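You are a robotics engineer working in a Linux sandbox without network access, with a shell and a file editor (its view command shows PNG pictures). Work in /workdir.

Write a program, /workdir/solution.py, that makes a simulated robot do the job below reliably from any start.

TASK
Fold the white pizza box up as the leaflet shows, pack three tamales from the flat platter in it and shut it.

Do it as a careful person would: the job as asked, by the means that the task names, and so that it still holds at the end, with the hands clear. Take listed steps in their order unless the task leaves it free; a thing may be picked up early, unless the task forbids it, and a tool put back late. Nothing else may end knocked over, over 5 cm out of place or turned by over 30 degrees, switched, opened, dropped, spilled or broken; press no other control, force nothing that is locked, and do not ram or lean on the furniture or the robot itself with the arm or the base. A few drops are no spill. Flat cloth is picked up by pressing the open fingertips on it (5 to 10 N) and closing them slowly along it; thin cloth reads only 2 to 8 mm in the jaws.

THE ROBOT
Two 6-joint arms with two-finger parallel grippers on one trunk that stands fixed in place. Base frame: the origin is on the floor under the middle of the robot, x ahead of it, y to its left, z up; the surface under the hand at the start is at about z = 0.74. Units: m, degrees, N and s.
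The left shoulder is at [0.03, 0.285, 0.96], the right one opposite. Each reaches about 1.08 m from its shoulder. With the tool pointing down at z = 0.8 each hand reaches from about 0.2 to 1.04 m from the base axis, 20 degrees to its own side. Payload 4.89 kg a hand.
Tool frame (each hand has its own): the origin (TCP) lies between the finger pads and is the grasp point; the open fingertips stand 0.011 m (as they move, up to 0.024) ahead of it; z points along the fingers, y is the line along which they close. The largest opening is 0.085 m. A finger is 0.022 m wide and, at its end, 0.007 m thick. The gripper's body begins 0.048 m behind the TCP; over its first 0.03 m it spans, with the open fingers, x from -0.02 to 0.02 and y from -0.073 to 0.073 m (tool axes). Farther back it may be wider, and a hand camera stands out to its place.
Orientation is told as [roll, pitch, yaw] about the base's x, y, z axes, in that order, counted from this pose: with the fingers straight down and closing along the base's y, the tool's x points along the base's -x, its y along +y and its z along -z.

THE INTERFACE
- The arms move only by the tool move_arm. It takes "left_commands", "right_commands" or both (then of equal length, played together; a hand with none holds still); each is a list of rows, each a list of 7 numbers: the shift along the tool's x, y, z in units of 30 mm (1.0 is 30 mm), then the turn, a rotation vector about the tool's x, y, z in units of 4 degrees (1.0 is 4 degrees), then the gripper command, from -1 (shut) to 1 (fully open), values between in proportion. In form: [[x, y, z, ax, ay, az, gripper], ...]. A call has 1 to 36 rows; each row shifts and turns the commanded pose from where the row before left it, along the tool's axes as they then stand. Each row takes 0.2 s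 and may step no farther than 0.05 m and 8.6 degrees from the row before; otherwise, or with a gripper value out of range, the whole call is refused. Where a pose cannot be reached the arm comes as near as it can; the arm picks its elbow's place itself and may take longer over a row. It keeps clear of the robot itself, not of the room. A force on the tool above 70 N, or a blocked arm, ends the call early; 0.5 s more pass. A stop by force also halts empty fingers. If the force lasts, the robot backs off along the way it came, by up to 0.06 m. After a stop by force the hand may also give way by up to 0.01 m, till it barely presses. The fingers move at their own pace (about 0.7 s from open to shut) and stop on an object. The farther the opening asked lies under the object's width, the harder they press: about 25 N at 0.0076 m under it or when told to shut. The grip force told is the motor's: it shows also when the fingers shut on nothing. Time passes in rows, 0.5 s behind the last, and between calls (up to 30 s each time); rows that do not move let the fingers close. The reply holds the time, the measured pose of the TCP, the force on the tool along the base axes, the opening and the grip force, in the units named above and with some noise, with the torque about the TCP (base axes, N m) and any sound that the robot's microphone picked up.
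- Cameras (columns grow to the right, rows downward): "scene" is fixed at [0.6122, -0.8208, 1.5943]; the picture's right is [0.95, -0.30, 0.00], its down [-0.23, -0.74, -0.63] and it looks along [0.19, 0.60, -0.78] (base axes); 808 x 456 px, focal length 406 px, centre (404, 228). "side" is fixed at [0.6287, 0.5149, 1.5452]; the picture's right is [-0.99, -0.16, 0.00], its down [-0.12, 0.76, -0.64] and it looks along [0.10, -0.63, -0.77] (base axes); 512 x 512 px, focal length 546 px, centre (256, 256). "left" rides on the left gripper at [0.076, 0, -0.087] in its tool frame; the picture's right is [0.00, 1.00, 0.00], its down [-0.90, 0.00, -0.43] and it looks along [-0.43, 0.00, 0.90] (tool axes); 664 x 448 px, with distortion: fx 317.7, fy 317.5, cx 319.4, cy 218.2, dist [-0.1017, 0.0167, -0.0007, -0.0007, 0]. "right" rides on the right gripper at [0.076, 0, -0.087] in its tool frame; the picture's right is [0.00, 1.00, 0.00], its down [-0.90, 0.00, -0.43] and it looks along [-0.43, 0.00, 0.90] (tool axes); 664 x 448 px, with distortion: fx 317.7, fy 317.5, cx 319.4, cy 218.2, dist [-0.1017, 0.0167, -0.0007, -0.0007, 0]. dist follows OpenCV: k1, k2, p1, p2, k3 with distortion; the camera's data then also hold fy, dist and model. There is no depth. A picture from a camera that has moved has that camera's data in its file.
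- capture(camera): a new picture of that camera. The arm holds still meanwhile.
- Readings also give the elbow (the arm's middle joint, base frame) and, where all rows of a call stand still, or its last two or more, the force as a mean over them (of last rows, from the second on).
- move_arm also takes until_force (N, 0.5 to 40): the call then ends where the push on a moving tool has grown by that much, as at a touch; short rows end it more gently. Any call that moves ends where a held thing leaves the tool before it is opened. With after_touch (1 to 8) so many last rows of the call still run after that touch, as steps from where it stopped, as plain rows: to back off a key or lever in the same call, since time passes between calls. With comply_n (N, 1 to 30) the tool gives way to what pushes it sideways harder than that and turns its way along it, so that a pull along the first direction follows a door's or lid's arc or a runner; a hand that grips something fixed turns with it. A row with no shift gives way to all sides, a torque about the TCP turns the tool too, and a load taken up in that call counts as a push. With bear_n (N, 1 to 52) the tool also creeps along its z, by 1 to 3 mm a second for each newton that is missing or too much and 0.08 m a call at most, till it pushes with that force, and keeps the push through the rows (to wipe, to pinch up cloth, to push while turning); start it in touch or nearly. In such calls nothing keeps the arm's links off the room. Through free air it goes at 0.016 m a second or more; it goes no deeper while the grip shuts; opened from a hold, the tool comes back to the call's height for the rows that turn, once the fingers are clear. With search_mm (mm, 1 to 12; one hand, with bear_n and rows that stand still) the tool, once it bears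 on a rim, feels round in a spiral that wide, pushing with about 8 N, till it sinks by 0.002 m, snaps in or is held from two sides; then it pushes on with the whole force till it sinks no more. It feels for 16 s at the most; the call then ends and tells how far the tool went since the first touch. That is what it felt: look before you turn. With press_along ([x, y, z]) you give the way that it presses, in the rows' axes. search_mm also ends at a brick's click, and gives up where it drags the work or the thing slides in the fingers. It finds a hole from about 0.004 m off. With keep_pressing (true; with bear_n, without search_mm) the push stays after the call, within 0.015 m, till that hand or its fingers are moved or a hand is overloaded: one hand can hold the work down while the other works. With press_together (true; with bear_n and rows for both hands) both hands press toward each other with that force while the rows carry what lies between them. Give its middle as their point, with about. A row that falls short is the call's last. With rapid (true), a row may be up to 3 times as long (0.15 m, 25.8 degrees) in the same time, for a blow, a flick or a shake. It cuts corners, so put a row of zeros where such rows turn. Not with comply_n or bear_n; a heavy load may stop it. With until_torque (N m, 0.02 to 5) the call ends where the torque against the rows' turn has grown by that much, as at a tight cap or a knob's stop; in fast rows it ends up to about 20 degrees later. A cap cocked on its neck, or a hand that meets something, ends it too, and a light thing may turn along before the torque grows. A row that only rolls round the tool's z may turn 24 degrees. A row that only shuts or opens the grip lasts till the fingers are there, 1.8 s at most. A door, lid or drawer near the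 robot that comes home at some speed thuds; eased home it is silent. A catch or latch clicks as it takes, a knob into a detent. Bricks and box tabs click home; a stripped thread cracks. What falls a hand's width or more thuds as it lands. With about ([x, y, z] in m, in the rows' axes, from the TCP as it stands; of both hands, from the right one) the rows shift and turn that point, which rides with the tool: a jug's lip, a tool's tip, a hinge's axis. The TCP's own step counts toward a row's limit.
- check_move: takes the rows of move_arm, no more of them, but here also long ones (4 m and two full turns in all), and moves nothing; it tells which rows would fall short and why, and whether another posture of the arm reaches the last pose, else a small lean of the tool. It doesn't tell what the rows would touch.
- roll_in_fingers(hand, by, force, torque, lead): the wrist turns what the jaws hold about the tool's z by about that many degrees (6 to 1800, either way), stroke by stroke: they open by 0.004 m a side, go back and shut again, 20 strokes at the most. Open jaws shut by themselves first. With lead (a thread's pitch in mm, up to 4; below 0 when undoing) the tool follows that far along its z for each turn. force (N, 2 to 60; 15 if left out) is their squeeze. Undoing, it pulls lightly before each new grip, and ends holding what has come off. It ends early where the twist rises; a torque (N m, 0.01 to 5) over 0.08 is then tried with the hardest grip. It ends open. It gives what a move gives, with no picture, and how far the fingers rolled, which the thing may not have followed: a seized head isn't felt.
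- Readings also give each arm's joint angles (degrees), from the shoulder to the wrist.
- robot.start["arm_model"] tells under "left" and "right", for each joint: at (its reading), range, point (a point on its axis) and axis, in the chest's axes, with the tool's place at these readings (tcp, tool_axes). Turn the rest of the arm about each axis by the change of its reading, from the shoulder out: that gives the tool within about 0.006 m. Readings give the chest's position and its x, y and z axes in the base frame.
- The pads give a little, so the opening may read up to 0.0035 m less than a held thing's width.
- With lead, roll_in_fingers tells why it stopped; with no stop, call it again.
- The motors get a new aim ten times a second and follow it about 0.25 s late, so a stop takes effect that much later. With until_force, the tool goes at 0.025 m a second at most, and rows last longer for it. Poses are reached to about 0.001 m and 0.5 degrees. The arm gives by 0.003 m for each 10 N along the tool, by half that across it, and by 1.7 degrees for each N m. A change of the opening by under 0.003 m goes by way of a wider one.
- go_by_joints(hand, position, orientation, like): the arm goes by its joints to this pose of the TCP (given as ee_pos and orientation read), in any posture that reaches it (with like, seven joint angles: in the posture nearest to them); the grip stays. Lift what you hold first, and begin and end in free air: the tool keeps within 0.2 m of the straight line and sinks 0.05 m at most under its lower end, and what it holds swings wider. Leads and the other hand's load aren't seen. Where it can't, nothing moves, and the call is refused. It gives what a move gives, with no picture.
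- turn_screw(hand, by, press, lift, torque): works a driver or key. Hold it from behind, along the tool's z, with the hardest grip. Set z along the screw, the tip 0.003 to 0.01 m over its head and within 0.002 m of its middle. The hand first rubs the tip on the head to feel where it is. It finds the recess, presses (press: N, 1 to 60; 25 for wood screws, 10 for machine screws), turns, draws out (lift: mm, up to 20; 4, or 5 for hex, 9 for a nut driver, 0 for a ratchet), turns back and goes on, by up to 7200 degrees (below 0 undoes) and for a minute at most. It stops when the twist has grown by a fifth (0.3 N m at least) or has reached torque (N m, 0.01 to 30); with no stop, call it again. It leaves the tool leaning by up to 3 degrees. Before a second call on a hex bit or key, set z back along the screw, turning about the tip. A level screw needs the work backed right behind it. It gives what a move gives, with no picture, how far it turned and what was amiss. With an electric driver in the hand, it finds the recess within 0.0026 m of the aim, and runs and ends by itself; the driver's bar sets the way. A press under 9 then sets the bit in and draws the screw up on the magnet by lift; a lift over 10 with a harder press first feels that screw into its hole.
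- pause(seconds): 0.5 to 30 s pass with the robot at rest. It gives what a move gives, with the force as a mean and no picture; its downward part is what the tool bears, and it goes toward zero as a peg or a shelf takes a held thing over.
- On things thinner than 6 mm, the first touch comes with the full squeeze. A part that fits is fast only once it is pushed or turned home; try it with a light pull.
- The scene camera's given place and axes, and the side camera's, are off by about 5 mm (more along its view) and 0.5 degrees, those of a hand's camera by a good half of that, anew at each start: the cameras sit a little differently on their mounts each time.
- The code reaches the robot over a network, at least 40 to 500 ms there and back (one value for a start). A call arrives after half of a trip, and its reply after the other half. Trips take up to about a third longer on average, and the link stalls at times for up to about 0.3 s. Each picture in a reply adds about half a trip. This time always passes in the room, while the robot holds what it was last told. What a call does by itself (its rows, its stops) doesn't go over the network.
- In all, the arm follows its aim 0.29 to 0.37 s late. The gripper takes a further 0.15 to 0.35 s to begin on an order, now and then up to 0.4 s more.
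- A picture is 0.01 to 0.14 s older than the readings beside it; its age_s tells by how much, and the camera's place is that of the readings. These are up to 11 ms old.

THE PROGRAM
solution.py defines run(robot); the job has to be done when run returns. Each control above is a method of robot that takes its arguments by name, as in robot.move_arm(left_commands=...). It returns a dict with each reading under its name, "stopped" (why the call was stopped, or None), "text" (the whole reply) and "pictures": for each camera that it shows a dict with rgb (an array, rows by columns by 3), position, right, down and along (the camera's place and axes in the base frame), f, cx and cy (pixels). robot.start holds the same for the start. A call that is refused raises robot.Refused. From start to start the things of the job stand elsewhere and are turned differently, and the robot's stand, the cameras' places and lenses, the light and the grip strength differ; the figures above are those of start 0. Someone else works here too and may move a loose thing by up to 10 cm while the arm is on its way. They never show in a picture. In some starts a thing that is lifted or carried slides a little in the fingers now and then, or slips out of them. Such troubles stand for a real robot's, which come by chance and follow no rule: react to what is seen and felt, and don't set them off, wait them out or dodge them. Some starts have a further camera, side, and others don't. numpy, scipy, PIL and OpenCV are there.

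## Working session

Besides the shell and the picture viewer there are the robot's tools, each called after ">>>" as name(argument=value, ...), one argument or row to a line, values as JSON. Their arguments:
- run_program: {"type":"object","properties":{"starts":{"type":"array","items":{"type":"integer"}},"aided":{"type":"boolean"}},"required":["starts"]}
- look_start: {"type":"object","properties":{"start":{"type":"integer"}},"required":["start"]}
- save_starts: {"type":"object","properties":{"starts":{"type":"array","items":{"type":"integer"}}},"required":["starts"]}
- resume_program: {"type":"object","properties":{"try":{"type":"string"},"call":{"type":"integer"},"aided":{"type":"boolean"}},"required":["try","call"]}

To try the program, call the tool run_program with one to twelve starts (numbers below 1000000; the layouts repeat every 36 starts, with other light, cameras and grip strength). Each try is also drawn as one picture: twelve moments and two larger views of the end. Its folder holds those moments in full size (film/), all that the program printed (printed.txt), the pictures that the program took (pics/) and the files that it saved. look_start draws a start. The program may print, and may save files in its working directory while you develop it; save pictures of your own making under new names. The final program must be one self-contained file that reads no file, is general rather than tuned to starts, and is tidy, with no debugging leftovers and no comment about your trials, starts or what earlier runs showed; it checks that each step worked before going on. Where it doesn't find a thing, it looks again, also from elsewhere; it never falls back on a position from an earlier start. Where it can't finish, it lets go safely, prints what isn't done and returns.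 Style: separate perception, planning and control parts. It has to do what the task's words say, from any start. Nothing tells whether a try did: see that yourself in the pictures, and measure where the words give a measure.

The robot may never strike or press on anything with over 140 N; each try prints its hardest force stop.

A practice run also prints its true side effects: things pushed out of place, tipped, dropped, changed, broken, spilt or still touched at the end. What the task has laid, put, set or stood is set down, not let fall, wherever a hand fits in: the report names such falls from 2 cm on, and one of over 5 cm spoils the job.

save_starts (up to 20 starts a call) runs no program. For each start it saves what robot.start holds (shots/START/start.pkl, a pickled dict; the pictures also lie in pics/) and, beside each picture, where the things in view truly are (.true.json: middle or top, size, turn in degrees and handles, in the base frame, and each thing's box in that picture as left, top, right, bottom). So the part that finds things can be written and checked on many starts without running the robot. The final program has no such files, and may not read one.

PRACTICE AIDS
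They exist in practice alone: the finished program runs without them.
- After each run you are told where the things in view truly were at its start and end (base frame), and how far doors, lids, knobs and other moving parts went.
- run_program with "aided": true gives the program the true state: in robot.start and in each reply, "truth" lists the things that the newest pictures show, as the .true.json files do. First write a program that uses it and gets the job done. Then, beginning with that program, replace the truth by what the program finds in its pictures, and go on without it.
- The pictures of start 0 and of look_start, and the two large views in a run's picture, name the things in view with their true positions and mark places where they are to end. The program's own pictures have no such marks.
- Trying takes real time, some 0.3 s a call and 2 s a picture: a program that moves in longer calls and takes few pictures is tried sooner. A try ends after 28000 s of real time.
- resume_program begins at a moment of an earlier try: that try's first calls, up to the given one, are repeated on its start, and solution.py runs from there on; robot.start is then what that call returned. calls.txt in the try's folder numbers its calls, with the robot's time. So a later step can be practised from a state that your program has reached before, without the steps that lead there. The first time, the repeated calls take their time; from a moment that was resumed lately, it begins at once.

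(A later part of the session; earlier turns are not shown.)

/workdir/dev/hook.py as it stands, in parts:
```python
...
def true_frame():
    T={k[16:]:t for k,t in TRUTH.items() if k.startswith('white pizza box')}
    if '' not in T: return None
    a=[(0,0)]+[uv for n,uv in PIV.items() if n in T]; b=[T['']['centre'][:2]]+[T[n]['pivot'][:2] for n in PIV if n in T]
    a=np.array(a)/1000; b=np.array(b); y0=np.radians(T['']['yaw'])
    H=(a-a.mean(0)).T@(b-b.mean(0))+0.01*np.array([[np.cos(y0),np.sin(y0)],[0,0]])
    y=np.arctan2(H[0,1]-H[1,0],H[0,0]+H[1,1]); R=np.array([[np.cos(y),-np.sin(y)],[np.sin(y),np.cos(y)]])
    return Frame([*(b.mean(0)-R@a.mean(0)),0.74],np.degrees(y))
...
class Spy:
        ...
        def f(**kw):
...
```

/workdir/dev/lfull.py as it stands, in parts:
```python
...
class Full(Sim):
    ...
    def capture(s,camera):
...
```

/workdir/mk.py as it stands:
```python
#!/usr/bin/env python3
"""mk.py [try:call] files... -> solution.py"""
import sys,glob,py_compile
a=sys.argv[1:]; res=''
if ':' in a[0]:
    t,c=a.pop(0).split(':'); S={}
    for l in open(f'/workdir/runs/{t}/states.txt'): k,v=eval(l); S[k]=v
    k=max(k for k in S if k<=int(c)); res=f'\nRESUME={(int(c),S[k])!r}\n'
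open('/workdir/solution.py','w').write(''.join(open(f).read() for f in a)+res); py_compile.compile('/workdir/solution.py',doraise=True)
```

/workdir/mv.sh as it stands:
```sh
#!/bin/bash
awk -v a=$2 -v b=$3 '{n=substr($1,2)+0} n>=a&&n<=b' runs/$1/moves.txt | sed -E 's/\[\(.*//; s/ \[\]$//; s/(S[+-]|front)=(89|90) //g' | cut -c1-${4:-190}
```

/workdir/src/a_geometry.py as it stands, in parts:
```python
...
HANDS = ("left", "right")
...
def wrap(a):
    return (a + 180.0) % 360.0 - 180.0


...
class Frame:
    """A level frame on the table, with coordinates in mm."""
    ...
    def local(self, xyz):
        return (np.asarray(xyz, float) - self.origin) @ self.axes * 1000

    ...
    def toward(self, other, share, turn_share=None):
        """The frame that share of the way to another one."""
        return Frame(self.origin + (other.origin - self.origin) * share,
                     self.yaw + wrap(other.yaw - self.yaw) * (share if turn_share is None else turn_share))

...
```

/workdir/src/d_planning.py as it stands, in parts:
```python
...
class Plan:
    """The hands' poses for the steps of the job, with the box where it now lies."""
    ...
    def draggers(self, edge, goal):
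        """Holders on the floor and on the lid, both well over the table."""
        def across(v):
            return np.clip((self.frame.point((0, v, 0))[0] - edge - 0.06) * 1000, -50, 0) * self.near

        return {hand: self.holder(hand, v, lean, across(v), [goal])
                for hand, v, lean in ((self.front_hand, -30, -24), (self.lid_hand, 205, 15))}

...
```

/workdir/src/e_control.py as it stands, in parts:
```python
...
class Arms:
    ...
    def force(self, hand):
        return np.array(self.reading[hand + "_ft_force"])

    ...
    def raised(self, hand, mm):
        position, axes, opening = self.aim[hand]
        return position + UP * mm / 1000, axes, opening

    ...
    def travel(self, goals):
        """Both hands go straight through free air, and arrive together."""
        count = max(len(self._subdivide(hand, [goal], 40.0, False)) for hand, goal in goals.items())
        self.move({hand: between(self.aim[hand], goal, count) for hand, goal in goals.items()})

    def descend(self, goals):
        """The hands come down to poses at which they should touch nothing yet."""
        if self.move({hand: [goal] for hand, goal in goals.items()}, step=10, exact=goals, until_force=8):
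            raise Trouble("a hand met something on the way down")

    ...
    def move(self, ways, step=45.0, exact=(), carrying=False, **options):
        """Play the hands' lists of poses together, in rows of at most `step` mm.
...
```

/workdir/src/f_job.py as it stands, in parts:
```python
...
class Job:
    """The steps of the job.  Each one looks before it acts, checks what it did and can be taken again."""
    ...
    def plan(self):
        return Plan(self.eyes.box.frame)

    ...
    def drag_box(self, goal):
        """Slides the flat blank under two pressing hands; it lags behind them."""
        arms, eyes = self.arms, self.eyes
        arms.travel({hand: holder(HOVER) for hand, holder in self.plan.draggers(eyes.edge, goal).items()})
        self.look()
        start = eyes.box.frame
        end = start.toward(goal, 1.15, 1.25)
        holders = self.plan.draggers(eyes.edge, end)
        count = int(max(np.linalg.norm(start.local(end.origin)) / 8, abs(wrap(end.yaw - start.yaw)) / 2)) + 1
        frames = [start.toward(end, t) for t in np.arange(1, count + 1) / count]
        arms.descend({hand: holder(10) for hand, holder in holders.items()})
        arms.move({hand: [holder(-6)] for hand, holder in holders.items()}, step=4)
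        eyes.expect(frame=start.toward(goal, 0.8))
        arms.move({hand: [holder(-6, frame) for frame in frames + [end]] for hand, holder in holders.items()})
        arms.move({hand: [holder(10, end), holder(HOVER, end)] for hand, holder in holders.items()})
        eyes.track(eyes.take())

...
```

>>> run_program(
  starts=[10,155,527,675,1341],
  aided=true,
)

```text
start 10: the program ran to its end; ended at 733 s after 325 calls; force stops 0; side effects: none; picture: runs/036_start10/film.png
truly, at the start (base frame, m): white pizza box middle [0.71, -0.215, 0.741], turned 173.0 degrees; tamale middle [0.843, 0.136, 0.759], turned 18.0 degrees; white pizza box inside top [0.709, -0.217, 0.743], turned 173.0 degrees; tamale middle [0.868, 0.065, 0.759], turned 23.0 degrees; tamale middle [0.818, 0.207, 0.759], turned 24.0 degrees; white pizza box back wall middle [0.695, -0.332, 0.741], turned to -0.0 degrees (shut 90.0, open 0.0); white pizza box left back ear middle [0.807, -0.346, 0.741], turned to 0.0 degrees (shut 90.0, open 0.0); white pizza box lid middle [0.681, -0.444, 0.741], turned to 0.0 degrees (shut 90.0, open 0.0); white pizza box right back ear middle [0.583, -0.318, 0.741], turned to 0.0 degrees (shut 90.0, open 0.0); white pizza box left lid wing middle [0.783, -0.461, 0.741], turned to 0.0 degrees (shut 90.0, open 0.0); white pizza box right lid wing middle [0.579, -0.435, 0.741], turned to 0.0 degrees (shut 90.0, open 0.0); white pizza box left side middle [0.822, -0.229, 0.741], turned to 0.0 degrees (shut 90.0, open 0.0); white pizza box right side middle [0.597, -0.201, 0.741], turned to 0.0 degrees (shut 90.0, open 0.0); white pizza box lid flap middle [0.668, -0.552, 0.741], turned to 0.0 degrees (shut 90.0, open 0.0);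 white pizza box front wall middle [0.724, -0.098, 0.741], turned to -0.0 degrees (shut 90.0, open 0.0); white pizza box left front ear middle [0.836, -0.112, 0.741], turned to -0.0 degrees (shut 90.0, open 0.0)
truly, at the end (base frame, m): white pizza box middle [0.665, -0.088, 0.741], turned 180.0 degrees; tamale middle [0.67, -0.04, 0.754], turned 0.0 degrees; white pizza box inside top [0.665, -0.09, 0.743], turned 180.0 degrees; tamale middle [0.67, -0.087, 0.754], turned -1.0 degrees; tamale middle [0.668, -0.146, 0.754], turned -1.0 degrees; white pizza box wall top middle [0.665, 0.001, 0.795], turned to 89.2 degrees (shut 90.0, open 0.0); white pizza box back wall middle [0.664, -0.181, 0.768], turned to 87.7 degrees (shut 90.0, open 0.0); white pizza box right back ear middle [0.607, -0.176, 0.768], turned to 89.5 degrees (shut 90.0, open 0.0); white pizza box left back ear middle [0.721, -0.177, 0.768], turned to 89.6 degrees (shut 90.0, open 0.0); white pizza box front wall middle [0.665, 0.004, 0.768], turned to 89.5 degrees (shut 90.0, open 0.0); white pizza box inner wall middle [0.665, -0.003, 0.768], turned to 90.0 degrees (shut 90.0, open 0.0); white pizza box right front ear middle [0.608, 0.001, 0.768], turned to 89.6 degrees (shut 90.0, open 0.0); white pizza box lid flap middle [0.665, -0.008, 0.766], turned to 85.5 degrees (shut 90.0, open 0.0); white pizza box left front ear middle [0.722, 0.0, 0.768], turned to 89.6 degrees (shut 90.0, open 0.0); white pizza box lid middle [0.664, -0.095, 0.791], turned to 94.2 degrees (shut 90.0, open 0.0); white pizza box right lid wing middle [0.583, -0.092, 0.771], turned to 92.1 degrees (shut 90.0, open 0.0)
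truly, parts that move: white pizza box back wall turns from 90 (shut) to 0 (open) degrees: -0 at the start, -1.6 to 90.5 on the way, 87.7 at the end; white pizza box left back ear turns from 90 (shut) to 0 (open) degrees: 0 at the start, -26.9 to 156.9 on the way, 89.6 at the end; white pizza box lid turns from 90 (shut) to 0 (open) degrees: 0 at the start, -1.4 to 94.2 on the way, 94.2 at the end; white pizza box right back ear turns from 90 (shut) to 0 (open) degrees: 0 at the start, -54.3 to 163.4 on the way, 89.5 at the end; white pizza box left lid wing turns from 90 (shut) to 0 (open) degrees: 0 at the start, 0 to 161 on the way, 93.9 at the end; white pizza box right lid wing turns from 90 (shut) to 0 (open) degrees: 0 at the start, 0 to 163 on the way, 92.1 at the end; white pizza box left side turns from 90 (shut) to 0 (open) degrees: 0 at the start, 0 to 146 on the way, 89.6 at the end; white pizza box right side turns from 90 (shut) to 0 (open) degrees: 0 at the start, 0 to 153.6 on the way, 89.6 at the end
The box is folded, packed and shut.

start 155: the program ran to its end; ended at 686 s after 321 calls; force stops 0; side effects: none; picture: runs/036_start155/film.png
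truly, at the start (base frame, m): white pizza box middle [0.795, -0.225, 0.741], turned 174.0 degrees; tamale middle [0.854, 0.113, 0.759], turned -18.0 degrees; white pizza box inside top [0.794, -0.227, 0.743], turned 174.0 degrees; tamale middle [0.882, 0.183, 0.759], turned -23.0 degrees; tamale middle [0.909, 0.253, 0.759], turned -17.0 degrees; flat platter middle [0.882, 0.183, 0.744], turned -21.0 degrees; white pizza box right back ear middle [0.669, -0.33, 0.741], turned to 0.0 degrees (shut 90.0, open 0.0); white pizza box right side middle [0.682, -0.213, 0.741], turned to 0.0 degrees (shut 90.0, open 0.0); white pizza box right lid wing middle [0.667, -0.447, 0.741], turned to 0.0 degrees (shut 90.0, open 0.0); white pizza box back wall middle [0.782, -0.343, 0.741], turned to -0.0 degrees (shut 90.0, open 0.0); white pizza box right front ear middle [0.695, -0.096, 0.741], turned to -0.0 degrees (shut 90.0, open 0.0); white pizza box inner wall middle [0.814, -0.049, 0.741], turned to -0.0 degrees (shut 90.0, open 0.0); white pizza box lid middle [0.769, -0.455, 0.741], turned to 0.0 degrees (shut 90.0, open 0.0); white pizza box wall top middle [0.811, -0.078, 0.741], turned to -0.0 degrees (shut 90.0, open 0.0); white pizza box front wall middle [0.807, -0.107, 0.741], turned to -0.0 degrees (shut 90.0, open 0.0)
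truly, at the end (base frame, m): white pizza box middle [0.668, -0.09, 0.741], turned 179.0 degrees; tamale middle [0.674, -0.045, 0.754], turned -1.0 degrees; tamale middle [0.674, -0.098, 0.754], turned -1.0 degrees; tamale middle [0.674, -0.152, 0.754], turned -2.0 degrees; white pizza box wall top middle [0.67, -0.001, 0.795], turned to 87.2 degrees (shut 90.0, open 0.0); white pizza box back wall middle [0.666, -0.182, 0.768], turned to 87.8 degrees (shut 90.0, open 0.0); white pizza box right back ear middle [0.608, -0.177, 0.768], turned to 89.7 degrees (shut 90.0, open 0.0); white pizza box left back ear middle [0.723, -0.179, 0.768], turned to 89.7 degrees (shut 90.0, open 0.0); white pizza box front wall middle [0.67, 0.002, 0.768], turned to 89.5 degrees (shut 90.0, open 0.0); white pizza box inner wall middle [0.67, -0.005, 0.769], turned to 92.0 degrees (shut 90.0, open 0.0); white pizza box right front ear middle [0.613, 0.0, 0.768], turned to 89.6 degrees (shut 90.0, open 0.0); white pizza box lid flap middle [0.67, -0.009, 0.767], turned to 85.7 degrees (shut 90.0, open 0.0); white pizza box lid middle [0.668, -0.097, 0.792], turned to 94.1 degrees (shut 90.0, open 0.0); white pizza box left front ear middle [0.727, -0.003, 0.768], turned to 89.6 degrees (shut 90.0, open 0.0); white pizza box right lid wing middle [0.587, -0.092, 0.771], turned to 92.2 degrees (shut 90.0, open 0.0); white pizza box left lid wing middle [0.749, -0.096, 0.771], turned to 93.4 degrees (shut 90.0, open 0.0)
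truly, parts that move: white pizza box right back ear turns from 90 (shut) to 0 (open) degrees: 0 at the start, -45.4 to 161.5 on the way, 89.7 at the end; white pizza box right side turns from 90 (shut) to 0 (open) degrees: 0 at the start, 0 to 151.2 on the way, 89.6 at the end; white pizza box right lid wing turns from 90 (shut) to 0 (open) degrees: 0 at the start, 0 to 163.1 on the way, 92.2 at the end; white pizza box back wall turns from 90 (shut) to 0 (open) degrees: -0 at the start, -0.7 to 90.5 on the way, 87.8 at the end; white pizza box right front ear turns from 90 (shut) to 0 (open) degrees: -0 at the start, -45.5 to 160.3 on the way, 89.6 at the end; white pizza box inner wall turns from 90 (shut) to 0 (open) degrees: -0 at the start, -0.4 to 109.6 on the way, 92 at the end; white pizza box lid turns from 90 (shut) to 0 (open) degrees: 0 at the start, -1.4 to 94.1 on the way, 94.1 at the end; white pizza box wall top turns from 90 (shut) to 0 (open) degrees: -0 at the start, -0 to 91.7 on the way, 87.2 at the end
The box is folded, packed and shut.

start 527: the program ran to its end; ended at 679 s after 336 calls; force stops 0; side effects: none; picture: runs/036_start527/film.png
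truly, at the start (base frame, m): white pizza box middle [0.77, -0.221, 0.741], turned 137.0 degrees; tamale middle [0.918, 0.136, 0.759], turned -95.0 degrees; white pizza box inside top [0.769, -0.222, 0.743], turned 137.0 degrees; tamale middle [0.844, 0.148, 0.759], turned -101.0 degrees; tamale middle [0.77, 0.159, 0.759], turned -96.0 degrees; white pizza box right back ear middle [0.608, -0.229, 0.741], turned to 0.0 degrees (shut 90.0, open 0.0); white pizza box back wall middle [0.689, -0.307, 0.741], turned to -0.0 degrees (shut 90.0, open 0.0); white pizza box right lid wing middle [0.535, -0.321, 0.741], turned to 0.0 degrees (shut 90.0, open 0.0); white pizza box lid middle [0.612, -0.389, 0.741], turned to -0.0 degrees (shut 90.0, open 0.0); white pizza box right side middle [0.688, -0.143, 0.741], turned to 0.0 degrees (shut 90.0, open 0.0); white pizza box left back ear middle [0.772, -0.384, 0.741], turned to 0.0 degrees (shut 90.0, open 0.0); white pizza box left lid wing middle [0.684, -0.462, 0.741], turned to 0.0 degrees (shut 90.0, open 0.0); white pizza box lid flap middle [0.537, -0.468, 0.741], turned to 0.0 degrees (shut 90.0, open 0.0); white pizza box left side middle [0.853, -0.299, 0.741], turned to -0.0 degrees (shut 90.0, open 0.0); flat platter middle [0.844, 0.148, 0.744], turned -99.0 degrees; white pizza box right front ear middle [0.769, -0.058, 0.741], turned to -0.0 degrees (shut 90.0, open 0.0)
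truly, at the end (base frame, m): white pizza box middle [0.667, -0.094, 0.741], turned 179.0 degrees; tamale middle [0.67, -0.05, 0.754], turned -2.0 degrees; white pizza box inside top [0.667, -0.096, 0.743], turned 179.0 degrees; tamale middle [0.669, -0.098, 0.754], turned -1.0 degrees; tamale middle [0.666, -0.151, 0.754], turned -2.0 degrees; white pizza box wall top middle [0.669, -0.006, 0.795], turned to 89.4 degrees (shut 90.0, open 0.0); white pizza box back wall middle [0.666, -0.187, 0.768], turned to 87.8 degrees (shut 90.0, open 0.0); white pizza box right back ear middle [0.608, -0.182, 0.768], turned to 89.6 degrees (shut 90.0, open 0.0); white pizza box left back ear middle [0.723, -0.184, 0.768], turned to 89.6 degrees (shut 90.0, open 0.0); white pizza box front wall middle [0.669, -0.003, 0.768], turned to 89.5 degrees (shut 90.0, open 0.0); white pizza box lid middle [0.667, -0.102, 0.791], turned to 94.2 degrees (shut 90.0, open 0.0); white pizza box inner wall middle [0.669, -0.01, 0.768], turned to 89.8 degrees (shut 90.0, open 0.0); white pizza box right front ear middle [0.611, -0.005, 0.768], turned to 89.6 degrees (shut 90.0, open 0.0); white pizza box lid flap middle [0.669, -0.014, 0.766], turned to 85.6 degrees (shut 90.0, open 0.0); white pizza box left front ear middle [0.726, -0.007, 0.768], turned to 89.6 degrees (shut 90.0, open 0.0); white pizza box left lid wing middle [0.747, -0.1, 0.771], turned to 95.0 degrees (shut 90.0, open 0.0)
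truly, parts that move: white pizza box right back ear turns from 90 (shut) to 0 (open) degrees: 0 at the start, -39 to 160.9 on the way, 89.6 at the end; white pizza box back wall turns from 90 (shut) to 0 (open) degrees: -0 at the start, -1 to 90.5 on the way, 87.8 at the end; white pizza box right lid wing turns from 90 (shut) to 0 (open) degrees: 0 at the start, 0 to 162.2 on the way, 91.9 at the end; white pizza box lid turns from 90 (shut) to 0 (open) degrees: -0 at the start, -1.5 to 94.2 on the way, 94.2 at the end; white pizza box right side turns from 90 (shut) to 0 (open) degrees: 0 at the start, 0 to 149.6 on the way, 89.6 at the end; white pizza box left back ear turns from 90 (shut) to 0 (open) degrees: 0 at the start, -27.9 to 156.6 on the way, 89.6 at the end; white pizza box left lid wing turns from 90 (shut) to 0 (open) degrees: 0 at the start, 0 to 163.7 on the way, 95 at the end; white pizza box lid flap turns from 90 (shut) to 0 (open) degrees: 0 at the start, 0 to 106.6 on the way, 85.6 at the end
The box is folded, packed and shut.

start 675: the program ran to its end; ended at 690 s after 321 calls; force stops 0; side effects: none; picture: runs/036_start675/film.png
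truly, at the start (base frame, m): white pizza box middle [0.771, -0.14, 0.741], turned -180.0 degrees; tamale middle [0.808, 0.215, 0.759], turned 32.0 degrees; white pizza box inside top [0.771, -0.142, 0.743], turned -180.0 degrees; tamale middle [0.767, 0.277, 0.759], turned 38.0 degrees; tamale middle [0.85, 0.152, 0.759], turned 37.0 degrees; white pizza box right back ear middle [0.659, -0.258, 0.741], turned to 0.0 degrees (shut 90.0, open 0.0); white pizza box right side middle [0.658, -0.141, 0.741], turned to 0.0 degrees (shut 90.0, open 0.0); white pizza box back wall middle [0.772, -0.258, 0.741], turned to -0.0 degrees (shut 90.0, open 0.0); white pizza box right lid wing middle [0.67, -0.376, 0.741], turned to 0.0 degrees (shut 90.0, open 0.0); white pizza box lid middle [0.772, -0.371, 0.741], turned to 0.0 degrees (shut 90.0, open 0.0); flat platter middle [0.808, 0.215, 0.744], turned 34.0 degrees; white pizza box left back ear middle [0.885, -0.257, 0.741], turned to 0.0 degrees (shut 90.0, open 0.0); white pizza box right front ear middle [0.657, -0.023, 0.741], turned to -0.0 degrees (shut 90.0, open 0.0); white pizza box left lid wing middle [0.875, -0.374, 0.741], turned to 0.0 degrees (shut 90.0, open 0.0); white pizza box lid flap middle [0.773, -0.48, 0.741], turned to 0.0 degrees (shut 90.0, open 0.0); white pizza box left side middle [0.884, -0.139, 0.741], turned to 0.0 degrees (shut 90.0, open 0.0)
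truly, at the end (base frame, m): white pizza box middle [0.722, -0.086, 0.741], turned 179.0 degrees; tamale middle [0.728, -0.042, 0.754], turned -2.0 degrees; white pizza box inside top [0.721, -0.088, 0.743], turned 179.0 degrees; tamale middle [0.727, -0.089, 0.754], turned 0.0 degrees; white pizza box wall top middle [0.723, 0.003, 0.795], turned to 87.6 degrees (shut 90.0, open 0.0); white pizza box right back ear middle [0.663, -0.174, 0.768], turned to 89.6 degrees (shut 90.0, open 0.0); white pizza box back wall middle [0.72, -0.179, 0.768], turned to 87.7 degrees (shut 90.0, open 0.0); white pizza box right front ear middle [0.665, 0.003, 0.768], turned to 89.6 degrees (shut 90.0, open 0.0); white pizza box front wall middle [0.723, 0.006, 0.768], turned to 89.5 degrees (shut 90.0, open 0.0); white pizza box inner wall middle [0.723, -0.001, 0.769], turned to 91.6 degrees (shut 90.0, open 0.0); white pizza box left back ear middle [0.778, -0.175, 0.768], turned to 89.7 degrees (shut 90.0, open 0.0); white pizza box lid flap middle [0.723, -0.006, 0.767], turned to 85.9 degrees (shut 90.0, open 0.0); white pizza box lid middle [0.721, -0.093, 0.792], turned to 93.9 degrees (shut 90.0, open 0.0); white pizza box left front ear middle [0.78, 0.002, 0.768], turned to 89.6 degrees (shut 90.0, open 0.0); white pizza box right lid wing middle [0.64, -0.089, 0.771], turned to 92.0 degrees (shut 90.0, open 0.0); flat platter middle [0.808, 0.215, 0.744], turned 34.0 degrees
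truly, parts that move: white pizza box right back ear turns from 90 (shut) to 0 (open) degrees: 0 at the start, -49.2 to 159.3 on the way, 89.6 at the end; white pizza box right side turns from 90 (shut) to 0 (open) degrees: 0 at the start, 0 to 152.2 on the way, 89.5 at the end; white pizza box back wall turns from 90 (shut) to 0 (open) degrees: -0 at the start, -1.2 to 90.5 on the way, 87.7 at the end; white pizza box right lid wing turns from 90 (shut) to 0 (open) degrees: 0 at the start, 0 to 161.7 on the way, 92 at the end; white pizza box lid turns from 90 (shut) to 0 (open) degrees: 0 at the start, -1.5 to 93.9 on the way, 93.9 at the end; white pizza box left back ear turns from 90 (shut) to 0 (open) degrees: 0 at the start, -26.5 to 160.3 on the way, 89.7 at the end; white pizza box right front ear turns from 90 (shut) to 0 (open) degrees: -0 at the start, -49.3 to 157.8 on the way, 89.6 at the end; white pizza box left lid wing turns from 90 (shut) to 0 (open) degrees: 0 at the start, 0 to 160.6 on the way, 93.4 at the end
The box is folded, packed and shut.

start 1341: the program ran to its end; ended at 730 s after 335 calls; force stops 0; side effects: none; picture: runs/036_start1341/film.png
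truly, at the start (base frame, m): white pizza box middle [0.841, -0.178, 0.741], turned 158.0 degrees; tamale middle [0.851, 0.237, 0.759], turned -131.0 degrees; white pizza box inside top [0.841, -0.18, 0.743], turned 158.0 degrees; tamale middle [0.793, 0.284, 0.759], turned -126.0 degrees; tamale middle [0.909, 0.19, 0.759], turned -125.0 degrees; white pizza box right back ear middle [0.693, -0.245, 0.741], turned to 0.0 degrees (shut 90.0, open 0.0); white pizza box right lid wing middle [0.658, -0.357, 0.741], turned to 0.0 degrees (shut 90.0, open 0.0); white pizza box right side middle [0.736, -0.136, 0.741], turned to 0.0 degrees (shut 90.0, open 0.0); white pizza box back wall middle [0.797, -0.288, 0.741], turned to -0.0 degrees (shut 90.0, open 0.0); white pizza box lid middle [0.755, -0.393, 0.741], turned to 0.0 degrees (shut 90.0, open 0.0); white pizza box lid flap middle [0.714, -0.493, 0.741], turned to 0.0 degrees (shut 90.0, open 0.0); white pizza box left lid wing middle [0.849, -0.434, 0.741], turned to 0.0 degrees (shut 90.0, open 0.0); flat platter middle [0.851, 0.237, 0.744], turned -129.0 degrees; white pizza box left back ear middle [0.902, -0.33, 0.741], turned to 0.0 degrees (shut 90.0, open 0.0); white pizza box right front ear middle [0.781, -0.027, 0.741], turned to -0.0 degrees (shut 90.0, open 0.0); white pizza box left side middle [0.946, -0.221, 0.741], turned to -0.0 degrees (shut 90.0, open 0.0)
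truly, at the end (base frame, m): white pizza box middle [0.767, -0.091, 0.741], turned 180.0 degrees; tamale middle [0.767, -0.046, 0.754], turned -180.0 degrees; white pizza box inside top [0.767, -0.093, 0.743], turned 180.0 degrees; tamale middle [0.766, -0.092, 0.754], turned -180.0 degrees; tamale middle [0.766, -0.15, 0.754], turned 180.0 degrees; white pizza box right back ear middle [0.709, -0.179, 0.768], turned to 89.5 degrees (shut 90.0, open 0.0); white pizza box wall top middle [0.768, -0.003, 0.794], turned to 91.6 degrees (shut 90.0, open 0.0); white pizza box back wall middle [0.767, -0.184, 0.768], turned to 87.7 degrees (shut 90.0, open 0.0); white pizza box right front ear middle [0.711, -0.002, 0.768], turned to 89.6 degrees (shut 90.0, open 0.0); white pizza box front wall middle [0.768, 0.001, 0.768], turned to 89.5 degrees (shut 90.0, open 0.0); white pizza box inner wall middle [0.768, -0.007, 0.768], turned to 87.7 degrees (shut 90.0, open 0.0); white pizza box lid middle [0.767, -0.098, 0.792], turned to 94.0 degrees (shut 90.0, open 0.0); white pizza box lid flap middle [0.768, -0.011, 0.767], turned to 85.7 degrees (shut 90.0, open 0.0); white pizza box right lid wing middle [0.686, -0.095, 0.771], turned to 92.2 degrees (shut 90.0, open 0.0); white pizza box left back ear middle [0.824, -0.18, 0.768], turned to 89.5 degrees (shut 90.0, open 0.0); white pizza box right side middle [0.681, -0.091, 0.768], turned to 89.8 degrees (shut 90.0, open 0.0)
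truly, parts that move: white pizza box right back ear turns from 90 (shut) to 0 (open) degrees: 0 at the start, -60.1 to 159.1 on the way, 89.5 at the end; white pizza box right lid wing turns from 90 (shut) to 0 (open) degrees: 0 at the start, 0 to 161.7 on the way, 92.2 at the end; white pizza box right side turns from 90 (shut) to 0 (open) degrees: 0 at the start, 0 to 155.3 on the way, 89.8 at the end; white pizza box back wall turns from 90 (shut) to 0 (open) degrees: -0 at the start, -1.1 to 90.5 on the way, 87.7 at the end; white pizza box lid turns from 90 (shut) to 0 (open) degrees: 0 at the start, -1.4 to 94 on the way, 94 at the end; white pizza box lid flap turns from 90 (shut) to 0 (open) degrees: 0 at the start, 0 to 110.7 on the way, 85.7 at the end; white pizza box left lid wing turns from 90 (shut) to 0 (open) degrees: 0 at the start, 0 to 159.5 on the way, 93 at the end; white pizza box left back ear turns from 90 (shut) to 0 (open) degrees: 0 at the start, -26.5 to 160 on the way, 89.5 at the end
The box is folded, packed and shut.
```

```bash
cd /workdir; for r in 033_start935 032_start490; do echo $r; grep -E "stopped|TROUBLE" runs/$r/log.txt | grep -v "as was asked" | cut -c1-260; n=$(grep -E "70 N" runs/$r/log.txt | head -1 | sed -E 's/^#([0-9]+).*/\1/'); ./mv.sh $r $((n-4)) $((n+3)); done; grep -h "stopped" runs/03[1-6]_*/log.txt | grep -v "as was asked" | sed -E 's/^#[0-9]+ [0-9]+s //; s/row [0-9]+/row N/' | cut -c1-110 | sort | uniq -c; grep -h TROUBLE runs/03[1-6]_*/log.txt | sed -E 's/^#[0-9]+ [0-9]+s //; s/\|.*//' | sort | uniq -c
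```

```text
033_start935
#21 35s {'stopped': 'stopped in row 8 (right hand): the force on the tool passed its limit at 70 N (the readings are from after the stop); the commanded pose is now the measured one', 'stops so far': '1, the 
#21 35s TROUBLE stopped in row 8 (right hand): the force on the tool passed its limit at 70 N (the readings are from after the stop); the commanded pose is now the measured one | 782,-117,148 
#18 29s L[813, -68, 776] F[0, 0, 0] o0.0 R[668, -279, 778] F[-1, 0, -1] o0.0 788,-103,143  
#19 31s L[813, -68, 776] F[0, -1, 0] o0.0 R[669, -281, 775] F[0, 0, 1] o0.0 788,-103,143  
#20 33s L[812, -70, 769] F[-4, 4, 15] o0.0 R[669, -280, 768] F[-5, -4, 19] o0.0 788,-103,143  
#21 35s L[789, -86, 770] F[-1, 0, 3] o0.0 R[685, -317, 769] F[0, -2, 5] o0.0 782,-117,148  
#22 37s L[800, -56, 842] F[1, 0, 0] o0.0 R[686, -316, 769] F[0, 0, 3] o0.0 782,-117,148  
#23 39s L[800, -56, 842] F[1, 0, 1] o0.0 R[677, -335, 845] F[1, 0, 1] o0.0 782,-117,148  
#24 42s L[663, 153, 1081] F[0, 1, 0] o0.0 R[663, -416, 1079] F[-1, 1, 1] o0.0 782,-117,148  
032_start490
#20 33s {'stopped': 'stopped in row 11 (right hand): the force on the tool passed its limit at 70 N (the readings are from after the stop); the commanded pose is now the measured one', 'stops so far': '1, the
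#20 33s TROUBLE stopped in row 11 (right hand): the force on the tool passed its limit at 70 N (the readings are from after the stop); the commanded pose is now the measured one | 754,-208,177 
#18 28s L[795, -181, 777] F[0, 0, 0] o0.0 R[782, -436, 775] F[1, 0, 0] o0.1 793,-225,177  
#19 30s L[795, -183, 769] F[-5, 7, 16] o0.0 R[782, -436, 768] F[-4, 1, 18] o0.1 793,-225,177  
#20 33s L[733, -158, 769] F[1, 1, 1] o0.0 R[728, -412, 769] F[1, 0, 2] o0.1 754,-208,177  
#21 35s L[735, -126, 841] F[1, 0, -1] o0.0 R[728, -412, 769] F[0, 0, 0] o0.1 754,-209,177  
#22 37s L[735, -126, 841] F[0, 0, 0] o0.0 R[724, -433, 845] F[0, 1, 0] o0.1 754,-209,177  
#23 40s L[662, 148, 1080] F[0, 1, -1] o0.0 R[660, -514, 1079] F[1, 1, 0] o0.1 754,-209,177  
      2 TROUBLE stopped in row N (right hand): the force on the tool passed its limit at 70 N (the readings are from a
      5 {'stopped': 'stopped in row N (left hand): the held thing left the tool; the commanded pose is now the measure
      2 {'stopped': 'stopped in row N (right hand): the force on the tool passed its limit at 70 N (the readings are f
      3 TROUBLE a finger met something on the way down 
      1 TROUBLE stopped in row 11 (right hand): the force on the tool passed its limit at 70 N (the readings are from after the stop); the commanded pose is now the measured one 
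      1 TROUBLE stopped in row 8 (right hand): the force on the tool passed its limit at 70 N (the readings are from after the stop); the commanded pose is now the measured one 
```

```bash
cd /workdir; for r in 033_start935 032_start490; do cat runs/$r/printed.txt; grep -E "70 N" runs/$r/log.txt | head -1 | cut -c180-; grep -E "stop" runs/$r/calls.txt | head -3; done; for r in runs/03[1-6]_*; do [ -f $r/moves.txt ] && awk -v r=$r '{n=substr($1,2)+0} n>=17&&n<=24' $r/moves.txt | sed -E 's/\[\(.*//' | grep -E "F\[[^]]*, (1[0-9]|[2-9][0-9])\].*F\[[^]]*, (1[0-9]|[2-9][0-9])\]" | tail -1 | sed "s|^|${r:5} |" | cut -c1-140; done
```

```text
Trouble in folding up the near side: stopped in row 8 (right hand): the force on the tool passed its limit at 70 N (the readings are from after the stop); the commanded pose is now the measured one
The box is folded, packed and shut.
ne', 'stops so far': '1, the 
Trouble in folding up the near side: stopped in row 11 (right hand): the force on the tool passed its limit at 70 N (the readings are from after the stop); the commanded pose is now the measured one
The box is folded, packed and shut.
one', 'stops so far': '1, the
031_start10 #20 36s L[656, -125, 769] F[5, -4, 14] o0.0 R[663, -377, 768] F[1, -7, 18] o0.3 684,-182,177  
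031_start117 #20 37s L[745, -122, 768] F[6, 0, 11] o0.1 R[771, -376, 768] F[-6, -6, 19] o0.0 834,-173,162  
031_start12 #21 37s L[716, -152, 769] F[4, 1, 10] o0.0 R[685, -402, 768] F[7, -1, 18] o0.0 730,-192,-165  
031_start155 #20 39s L[646, -118, 769] F[5, 0, 16] o0.0 R[651, -369, 768] F[6, -5, 20] o0.0 698,-176,176  
031_start40 #20 30s L[756, -124, 769] F[6, 2, 13] o0.1 R[761, -376, 768] F[8, -2, 17] o0.0 780,-166,179  
031_start6 #21 33s L[709, -132, 769] F[3, 8, 15] o0.0 R[724, -384, 768] F[-4, 5, 17] o0.0 730,-155,175  
031_start79 #20 39s L[714, -139, 769] F[2, 7, 16] o0.0 R[694, -390, 768] F[5, 3, 19] o0.1 724,-159,-176  
031_start8 #19 32s L[832, -149, 768] F[-3, 3, 10] o0.0 R[687, -358, 768] F[-6, -1, 19] o0.0 812,-187,144  
032_start193 #20 31s L[716, -132, 769] F[0, 7, 15] o0.1 R[708, -384, 768] F[4, 5, 19] o0.0 721,-158,-178  
032_start230 #20 31s L[658, -118, 769] F[3, -3, 15] o0.0 R[674, -371, 768] F[-6, -9, 20] o0.2 684,-176,175  
032_start267 #20 35s L[712, -133, 769] F[1, 6, 17] o0.0 R[688, -385, 768] F[5, 2, 17] o0.0 729,-160,-175  
032_start305 #20 36s L[699, -123, 769] F[7, 2, 12] o0.0 R[718, -376, 768] F[7, -5, 17] o0.0 763,-168,170  
032_start342 #20 34s L[714, -124, 769] F[2, -4, 14] o0.1 R[699, -374, 768] F[8, -1, 16] o0.0 721,-173,-172  
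032_start379 #20 38s L[706, -134, 769] F[4, 4, 13] o0.0 R[701, -385, 768] F[7, 4, 20] o0.0 745,-156,-180  
032_start416 #20 35s L[709, -123, 769] F[4, -1, 12] o0.4 R[683, -373, 768] F[8, -3, 17] o0.0 727,-174,-169  
032_start453 #21 36s L[653, -146, 769] F[7, 0, 16] o0.1 R[668, -400, 768] F[2, -7, 18] o0.0 709,-199,171  
032_start490 #19 30s L[795, -183, 769] F[-5, 7, 16] o0.0 R[782, -436, 768] F[-4, 1, 18] o0.1 793,-225,177  
032_start527 #20 36s L[637, -119, 768] F[6, 0, 10] o0.1 R[687, -369, 768] F[-5, -8, 20] o0.0 741,-166,164  
032_start564 #20 32s L[653, -116, 769] F[3, -3, 14] o0.0 R[666, -369, 768] F[0, -10, 20] o0.2 693,-185,174  
032_start601 #21 40s L[658, -122, 769] F[3, -2, 14] o0.0 R[716, -368, 768] F[-8, -7, 22] o0.0 702,-185,166  
033_start638 #20 30s L[762, -132, 769] F[2, 7, 14] o0.0 R[757, -385, 768] F[6, 5, 18] o0.2 773,-157,-179  
033_start675 #21 34s L[710, -127, 769] F[5, 4, 15] o0.1 R[711, -379, 768] F[6, 3, 20] o0.0 732,-161,179  
033_start712 #21 34s L[648, -177, 769] F[7, 3, 16] o0.0 R[656, -429, 768] F[7, 1, 16] o0.1 701,-214,174  
033_start750 #20 36s L[644, -119, 768] F[5, 0, 13] o0.3 R[653, -374, 768] F[7, -5, 18] o0.4 707,-183,177  
033_start787 #21 37s L[655, -123, 769] F[6, 2, 16] o0.2 R[646, -376, 768] F[5, -3, 12] o0.0 676,-173,-175  
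033_start824 #20 34s L[712, -142, 769] F[0, 6, 15] o0.2 R[679, -394, 768] F[6, 5, 18] o0.0 734,-157,-174  
033_start861 #21 39s L[660, -126, 769] F[7, 1, 14] o0.2 R[658, -379, 768] F[5, 0, 18] o0.0 690,-165,180  
033_start898 #21 37s L[646, -174, 769] F[8, 2, 16] o0.0 R[661, -427, 768] F[6, -3, 16] o0.0 703,-215,173  
033_start935 #20 33s L[812, -70, 769] F[-4, 4, 15] o0.0 R[669, -280, 768] F[-5, -4, 19] o0.0 788,-103,143  
033_start938 #20 33s L[866, -119, 768] F[-1, 6, 11] o0.0 R[729, -330, 768] F[0, 9, 22] o0.0 848,-149,146  
033_start972 #20 32s L[658, -159, 769] F[4, -2, 15] o0.2 R[649, -411, 768] F[7, -4, 18] o0.0 684,-220,-176  
036_start10 #20 36s L[655, -125, 769] F[5, -3, 13] o0.0 R[664, -377, 768] F[3, -6, 18] o0.3 683,-182,177  
036_start1341 #21 38s L[745, -122, 768] F[6, 0, 12] o0.0 R[769, -376, 768] F[-6, -5, 17] o0.0 834,-173,162  
036_start155 #20 36s L[645, -118, 769] F[5, 0, 16] o0.0 R[652, -370, 768] F[6, -6, 18] o0.0 700,-178,177  
036_start527 #21 38s L[637, -120, 768] F[6, 0, 11] o0.1 R[688, -368, 768] F[-6, -6, 19] o0.0 736,-166,164  
036_start675 #21 35s L[710, -128, 769] F[4, 5, 13] o0.1 R[711, -379, 768] F[7, 2, 19] o0.0 731,-162,179  
```

```bash
cd /workdir; cat > solution.py <<'E'
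def run(robot):
    print(robot.start.get('stopped'), '|', robot.start.get('stops so far'))
E
sed -n 19,22p runs/033_start935/calls.txt
```

```text
19 31.1 s move_arm
20 32.9 s move_arm
21 35.1 s move_arm
22 37.4 s move_arm
```

>>> resume_program(
  try="033_start935",
  call=21,
)

```text
start 935: the program ran to its end; ended at 36 s after 0 calls; force stops 1, the hardest at 70 N; side effects: tamale box is still touched; tamale box lid is still touched; picture: runs/037_start935/film.png
truly, at the start (base frame, m): white pizza box middle [0.788, -0.103, 0.741], turned 143.0 degrees; tamale middle [0.722, 0.166, 0.759], turned -30.0 degrees; white pizza box inside top [0.787, -0.104, 0.743], turned 143.0 degrees; tamale middle [0.804, 0.292, 0.759], turned -29.0 degrees; tamale middle [0.763, 0.229, 0.759], turned -35.0 degrees; white pizza box back wall middle [0.716, -0.196, 0.741], turned to -0.0 degrees (shut 90.0, open 0.0); white pizza box lid middle [0.647, -0.286, 0.741], turned to -0.0 degrees (shut 90.0, open 0.0); white pizza box left lid wing middle [0.727, -0.351, 0.741], turned to 0.0 degrees (shut 90.0, open 0.0); white pizza box left back ear middle [0.806, -0.265, 0.741], turned to 0.0 degrees (shut 90.0, open 0.0); white pizza box right lid wing middle [0.563, -0.226, 0.741], turned to 0.0 degrees (shut 90.0, open 0.0); white pizza box right back ear middle [0.627, -0.127, 0.741], turned to 0.0 degrees (shut 90.0, open 0.0); white pizza box lid flap middle [0.581, -0.372, 0.741], turned to 0.0 degrees (shut 90.0, open 0.0); white pizza box left side middle [0.878, -0.171, 0.741], turned to -0.0 degrees (shut 90.0, open 0.0); flat platter middle [0.763, 0.229, 0.744], turned -33.0 degrees; white pizza box right side middle [0.698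, -0.034, 0.741], turned to 0.0 degrees (shut 90.0, open 0.0); white pizza box front wall middle [0.86, -0.009, 0.741], turned to -0.0 degrees (shut 90.0, open 0.0)
truly, at the end (base frame, m): white pizza box middle [0.77, -0.137, 0.741], turned 157.0 degrees; tamale middle [0.722, 0.166, 0.759], turned -30.0 degrees; white pizza box inside top [0.769, -0.139, 0.743], turned 157.0 degrees; tamale middle [0.804, 0.292, 0.759], turned -29.0 degrees; tamale middle [0.763, 0.229, 0.759], turned -35.0 degrees; white pizza box lid middle [0.678, -0.349, 0.741], turned to 0.0 degrees (shut 90.0, open 0.0); white pizza box left lid wing middle [0.771, -0.393, 0.742], turned to 0.9 degrees (shut 90.0, open 0.0); white pizza box right side middle [0.666, -0.092, 0.742], turned to 0.5 degrees (shut 90.0, open 0.0); white pizza box front wall middle [0.817, -0.029, 0.742], turned to 0.0 degrees (shut 90.0, open 0.0); white pizza box back wall middle [0.723, -0.246, 0.741], turned to -0.0 degrees (shut 90.0, open 0.0); white pizza box lid flap middle [0.635, -0.449, 0.742], turned to 0.6 degrees (shut 90.0, open 0.0); white pizza box wall top middle [0.829, -0.001, 0.742], turned to 0.0 degrees (shut 90.0, open 0.0); white pizza box right front ear middle [0.713, 0.016, 0.742], turned to 0.0 degrees (shut 90.0, open 0.0); white pizza box left back ear middle [0.827, -0.29, 0.742], turned to 0.6 degrees (shut 90.0, open 0.0); white pizza box right lid wing middle [0.582, -0.311, 0.742], turned to 0.7 degrees (shut 90.0, open 0.0); white pizza box left side middle [0.874, -0.182, 0.742], turned to 0.4 degrees (shut 90.0, open 0.0)
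truly, parts that move: white pizza box back wall turns from 90 (shut) to 0 (open) degrees: -0 at the start, -0 to -0 on the way, -0 at the end; white pizza box lid turns from 90 (shut) to 0 (open) degrees: -0 at the start, -0 to -0 on the way, 0 at the end; white pizza box left lid wing turns from 90 (shut) to 0 (open) degrees: 0 at the start, 0 to 0.9 on the way, 0.9 at the end; white pizza box left back ear turns from 90 (shut) to 0 (open) degrees: 0 at the start, 0 to 0.6 on the way, 0.6 at the end; white pizza box right lid wing turns from 90 (shut) to 0 (open) degrees: 0 at the start, 0 to 0.7 on the way, 0.7 at the end; white pizza box right back ear turns from 90 (shut) to 0 (open) degrees: 0 at the start, 0 to 0 on the way, 0 at the end; white pizza box lid flap turns from 90 (shut) to 0 (open) degrees: 0 at the start, 0 to 0.6 on the way, 0.6 at the end; white pizza box left side turns from 90 (shut) to 0 (open) degrees: -0 at the start, -0 to 0.4 on the way, 0.4 at the end
stopped in row 15 (right hand): the force on the tool passed its limit at 70 N (the readings are from after the stop); the commanded pose is now the measured one | 1, the hardest at 70 N
```

```bash
cd /workdir; grep -E "^#[0-9]+ [0-9]+s cal" runs/033_start935/log.txt | tail -1 | cut -c1-100; cat > dev/x2.py <<'E'

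SAVE=False
def run(robot):
    for t in robot.start.get('truth',[]): TRUTH[t['name']]=t
    robot=Spy(robot); job=Job(robot); arms=job.arms
    for h in HANDS: arms.aim[h]=(*arms.aim[h][:2],0)
    robot.capture(camera='left'); robot.capture(camera='right')
    edge=0.62; S=true_frame(); G=Frame([edge+0.1,-0.165,0.74],180)
    def drag(goal,z,mm,deg):
        arms.move({h:[arms.raised(h,40)] for h in HANDS})
        start=true_frame(); plan=Plan(start); end=start.toward(goal,1.15,1.25)
        holders=plan.draggers(edge,end)
        count=int(max(np.linalg.norm(start.local(end.origin))/mm,abs(wrap(end.yaw-start.yaw))/deg))+1
        frames=[start.toward(end,t) for t in np.arange(1,count+1)/count]
        arms.travel({h:f(45) for h,f in holders.items()})
        arms.descend({h:f(10) for h,f in holders.items()})
        arms.move({h:[f(z)] for h,f in holders.items()},step=4)
        F=[round(arms.force(h)[2]) for h in HANDS]
        try: arms.move({h:[f(z,fr) for fr in frames+[end]] for h,f in holders.items()}); r='ok'
        except Trouble as e: r='STOP '+str(e)[11:31]+str(arms.reading.get('stops so far'))
        T=true_frame()
        return f"{F}{r} e{np.linalg.norm(T.local(goal.origin)):.0f},{wrap(T.yaw-goal.yaw):.0f}"
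    for rep in range(4):
        for v in ((-6,8,2),(-3,8,2),(-6,4,1)):
            print(v,drag(G,*v),'|',drag(S,*v))
    arms.move({h:[arms.raised(h,40)] for h in HANDS})
E
./mk.py src/*.py dev/hook.py dev/x2.py
```

```text
#14 20s cal [-0.1  0.2  0.1 -0.3] 0.6160000000000002 [[1.4, -0.8, -2.4, 0.0, -0.2, -0.1], [2.8, 0.3,
```

>>> resume_program(
  try="033_start935",
  call=19,
  aided=true,
)

```text
start 935: the program ran to its end; ended at 403 s after 147 calls; force stops 0; side effects: none; picture: runs/038_start935/film.png
truly, at the start (base frame, m): white pizza box middle [0.788, -0.103, 0.741], turned 143.0 degrees; tamale middle [0.722, 0.166, 0.759], turned -30.0 degrees; white pizza box inside top [0.787, -0.104, 0.743], turned 143.0 degrees; tamale middle [0.804, 0.292, 0.759], turned -29.0 degrees; tamale middle [0.763, 0.229, 0.759], turned -35.0 degrees; white pizza box back wall middle [0.716, -0.196, 0.741], turned to -0.0 degrees (shut 90.0, open 0.0); white pizza box lid middle [0.647, -0.286, 0.741], turned to -0.0 degrees (shut 90.0, open 0.0); white pizza box left lid wing middle [0.727, -0.351, 0.741], turned to 0.0 degrees (shut 90.0, open 0.0); white pizza box left back ear middle [0.806, -0.265, 0.741], turned to 0.0 degrees (shut 90.0, open 0.0); white pizza box right lid wing middle [0.563, -0.226, 0.741], turned to 0.0 degrees (shut 90.0, open 0.0); white pizza box right back ear middle [0.627, -0.127, 0.741], turned to 0.0 degrees (shut 90.0, open 0.0); white pizza box lid flap middle [0.581, -0.372, 0.741], turned to 0.0 degrees (shut 90.0, open 0.0); white pizza box left side middle [0.878, -0.171, 0.741], turned to -0.0 degrees (shut 90.0, open 0.0); flat platter middle [0.763, 0.229, 0.744], turned -33.0 degrees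; white pizza box right side middle [0.698, -0.034, 0.741], turned to 0.0 degrees (shut 90.0, open 0.0); white pizza box front wall middle [0.86, -0.009, 0.741], turned to -0.0 degrees (shut 90.0, open 0.0)
truly, at the end (base frame, m): white pizza box middle [0.773, -0.108, 0.742], turned 150.0 degrees; tamale middle [0.722, 0.166, 0.759], turned -30.0 degrees; white pizza box inside top [0.772, -0.11, 0.743], turned 150.0 degrees; tamale middle [0.804, 0.292, 0.759], turned -29.0 degrees; tamale middle [0.763, 0.229, 0.759], turned -35.0 degrees; white pizza box front wall middle [0.832, -0.006, 0.742], turned to 0.0 degrees (shut 90.0, open 0.0); white pizza box lid middle [0.658, -0.309, 0.741], turned to 0.0 degrees (shut 90.0, open 0.0); white pizza box back wall middle [0.714, -0.211, 0.742], turned to -0.0 degrees (shut 90.0, open 0.0); white pizza box right lid wing middle [0.567, -0.261, 0.742], turned to 1.3 degrees (shut 90.0, open 0.0); white pizza box wall top middle [0.847, 0.02, 0.742], turned to 0.0 degrees (shut 90.0, open 0.0); white pizza box right back ear middle [0.617, -0.154, 0.742], turned to 0.2 degrees (shut 90.0, open 0.0); white pizza box left front ear middle [0.929, -0.062, 0.742], turned to 0.1 degrees (shut 90.0, open 0.0); white pizza box inner wall middle [0.861, 0.046, 0.742], turned to -0.0 degrees (shut 90.0, open 0.0); white pizza box left side middle [0.871, -0.164, 0.742], turned to 0.3 degrees (shut 90.0, open 0.0); white pizza box right front ear middle [0.733, 0.05, 0.742], turned to 0.0 degrees (shut 90.0, open 0.0); white pizza box right side middle [0.675, -0.052, 0.742], turned to 0.4 degrees (shut 90.0, open 0.0)
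truly, parts that move: white pizza box back wall turns from 90 (shut) to 0 (open) degrees: -0 at the start, -0.1 to -0 on the way, -0 at the end; white pizza box lid turns from 90 (shut) to 0 (open) degrees: -0 at the start, -0 to 0.1 on the way, 0 at the end; white pizza box left lid wing turns from 90 (shut) to 0 (open) degrees: 0 at the start, 0 to 1.4 on the way, 1.3 at the end; white pizza box left back ear turns from 90 (shut) to 0 (open) degrees: 0 at the start, 0 to 0.3 on the way, 0.3 at the end; white pizza box right lid wing turns from 90 (shut) to 0 (open) degrees: 0 at the start, 0 to 1.3 on the way, 1.3 at the end; white pizza box right back ear turns from 90 (shut) to 0 (open) degrees: 0 at the start, 0 to 0.3 on the way, 0.2 at the end; white pizza box lid flap turns from 90 (shut) to 0 (open) degrees: 0 at the start, 0 to 1 on the way, 0.9 at the end; white pizza box left side turns from 90 (shut) to 0 (open) degrees: -0 at the start, -0 to 0.4 on the way, 0.3 at the end
(-6, 8, 2) [11, 20]ok e33,-10 | [14, 20]ok e13,8
(-3, 8, 2) [8, 12]ok e29,-9 | [8, 10]ok e12,9
(-6, 4, 1) [14, 19]ok e33,-7 | [15, 17]ok e16,9
(-6, 8, 2) [15, 20]ok e29,-8 | [14, 20]ok e13,8
(-3, 8, 2) [10, 12]ok e29,-9 | [9, 12]ok e12,8
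(-6, 4, 1) [16, 18]ok e31,-7 | [13, 20]ok e17,8
(-6, 8, 2) [17, 16]ok e28,-8 | [10, 20]ok e12,8
(-3, 8, 2) [8, 10]ok e29,-9 | [4, 13]ok e12,8
(-6, 4, 1) [13, 20]ok e32,-7 | [11, 20]ok e16,8
(-6, 8, 2) [15, 22]ok e27,-8 | [13, 20]ok e14,8
(-3, 8, 2) [10, 10]ok e26,-9 | [7, 12]ok e11,8
(-6, 4, 1) [15, 18]ok e31,-7 | [13, 20]ok e16,8
```

```bash
cd /workdir; sed -i 's/holder(-6)/holder(-4)/; s/holder(-6, frame)/holder(-4, frame)/' src/f_job.py; grep -n "holder(-" src/f_job.py; ./mk.py src/*.py; rm -rf old/src_039; cp -r src old/src_039; cp solution.py old/solution_039.py; grep -c -E "truth|pickle|open\(" solution.py
```

```text
166:        arms.move({hand: [holder(-4)] for hand, holder in holders.items()}, step=4)
168:        arms.move({hand: [holder(-4, frame) for frame in frames + [end]] for hand, holder in holders.items()})
0
```

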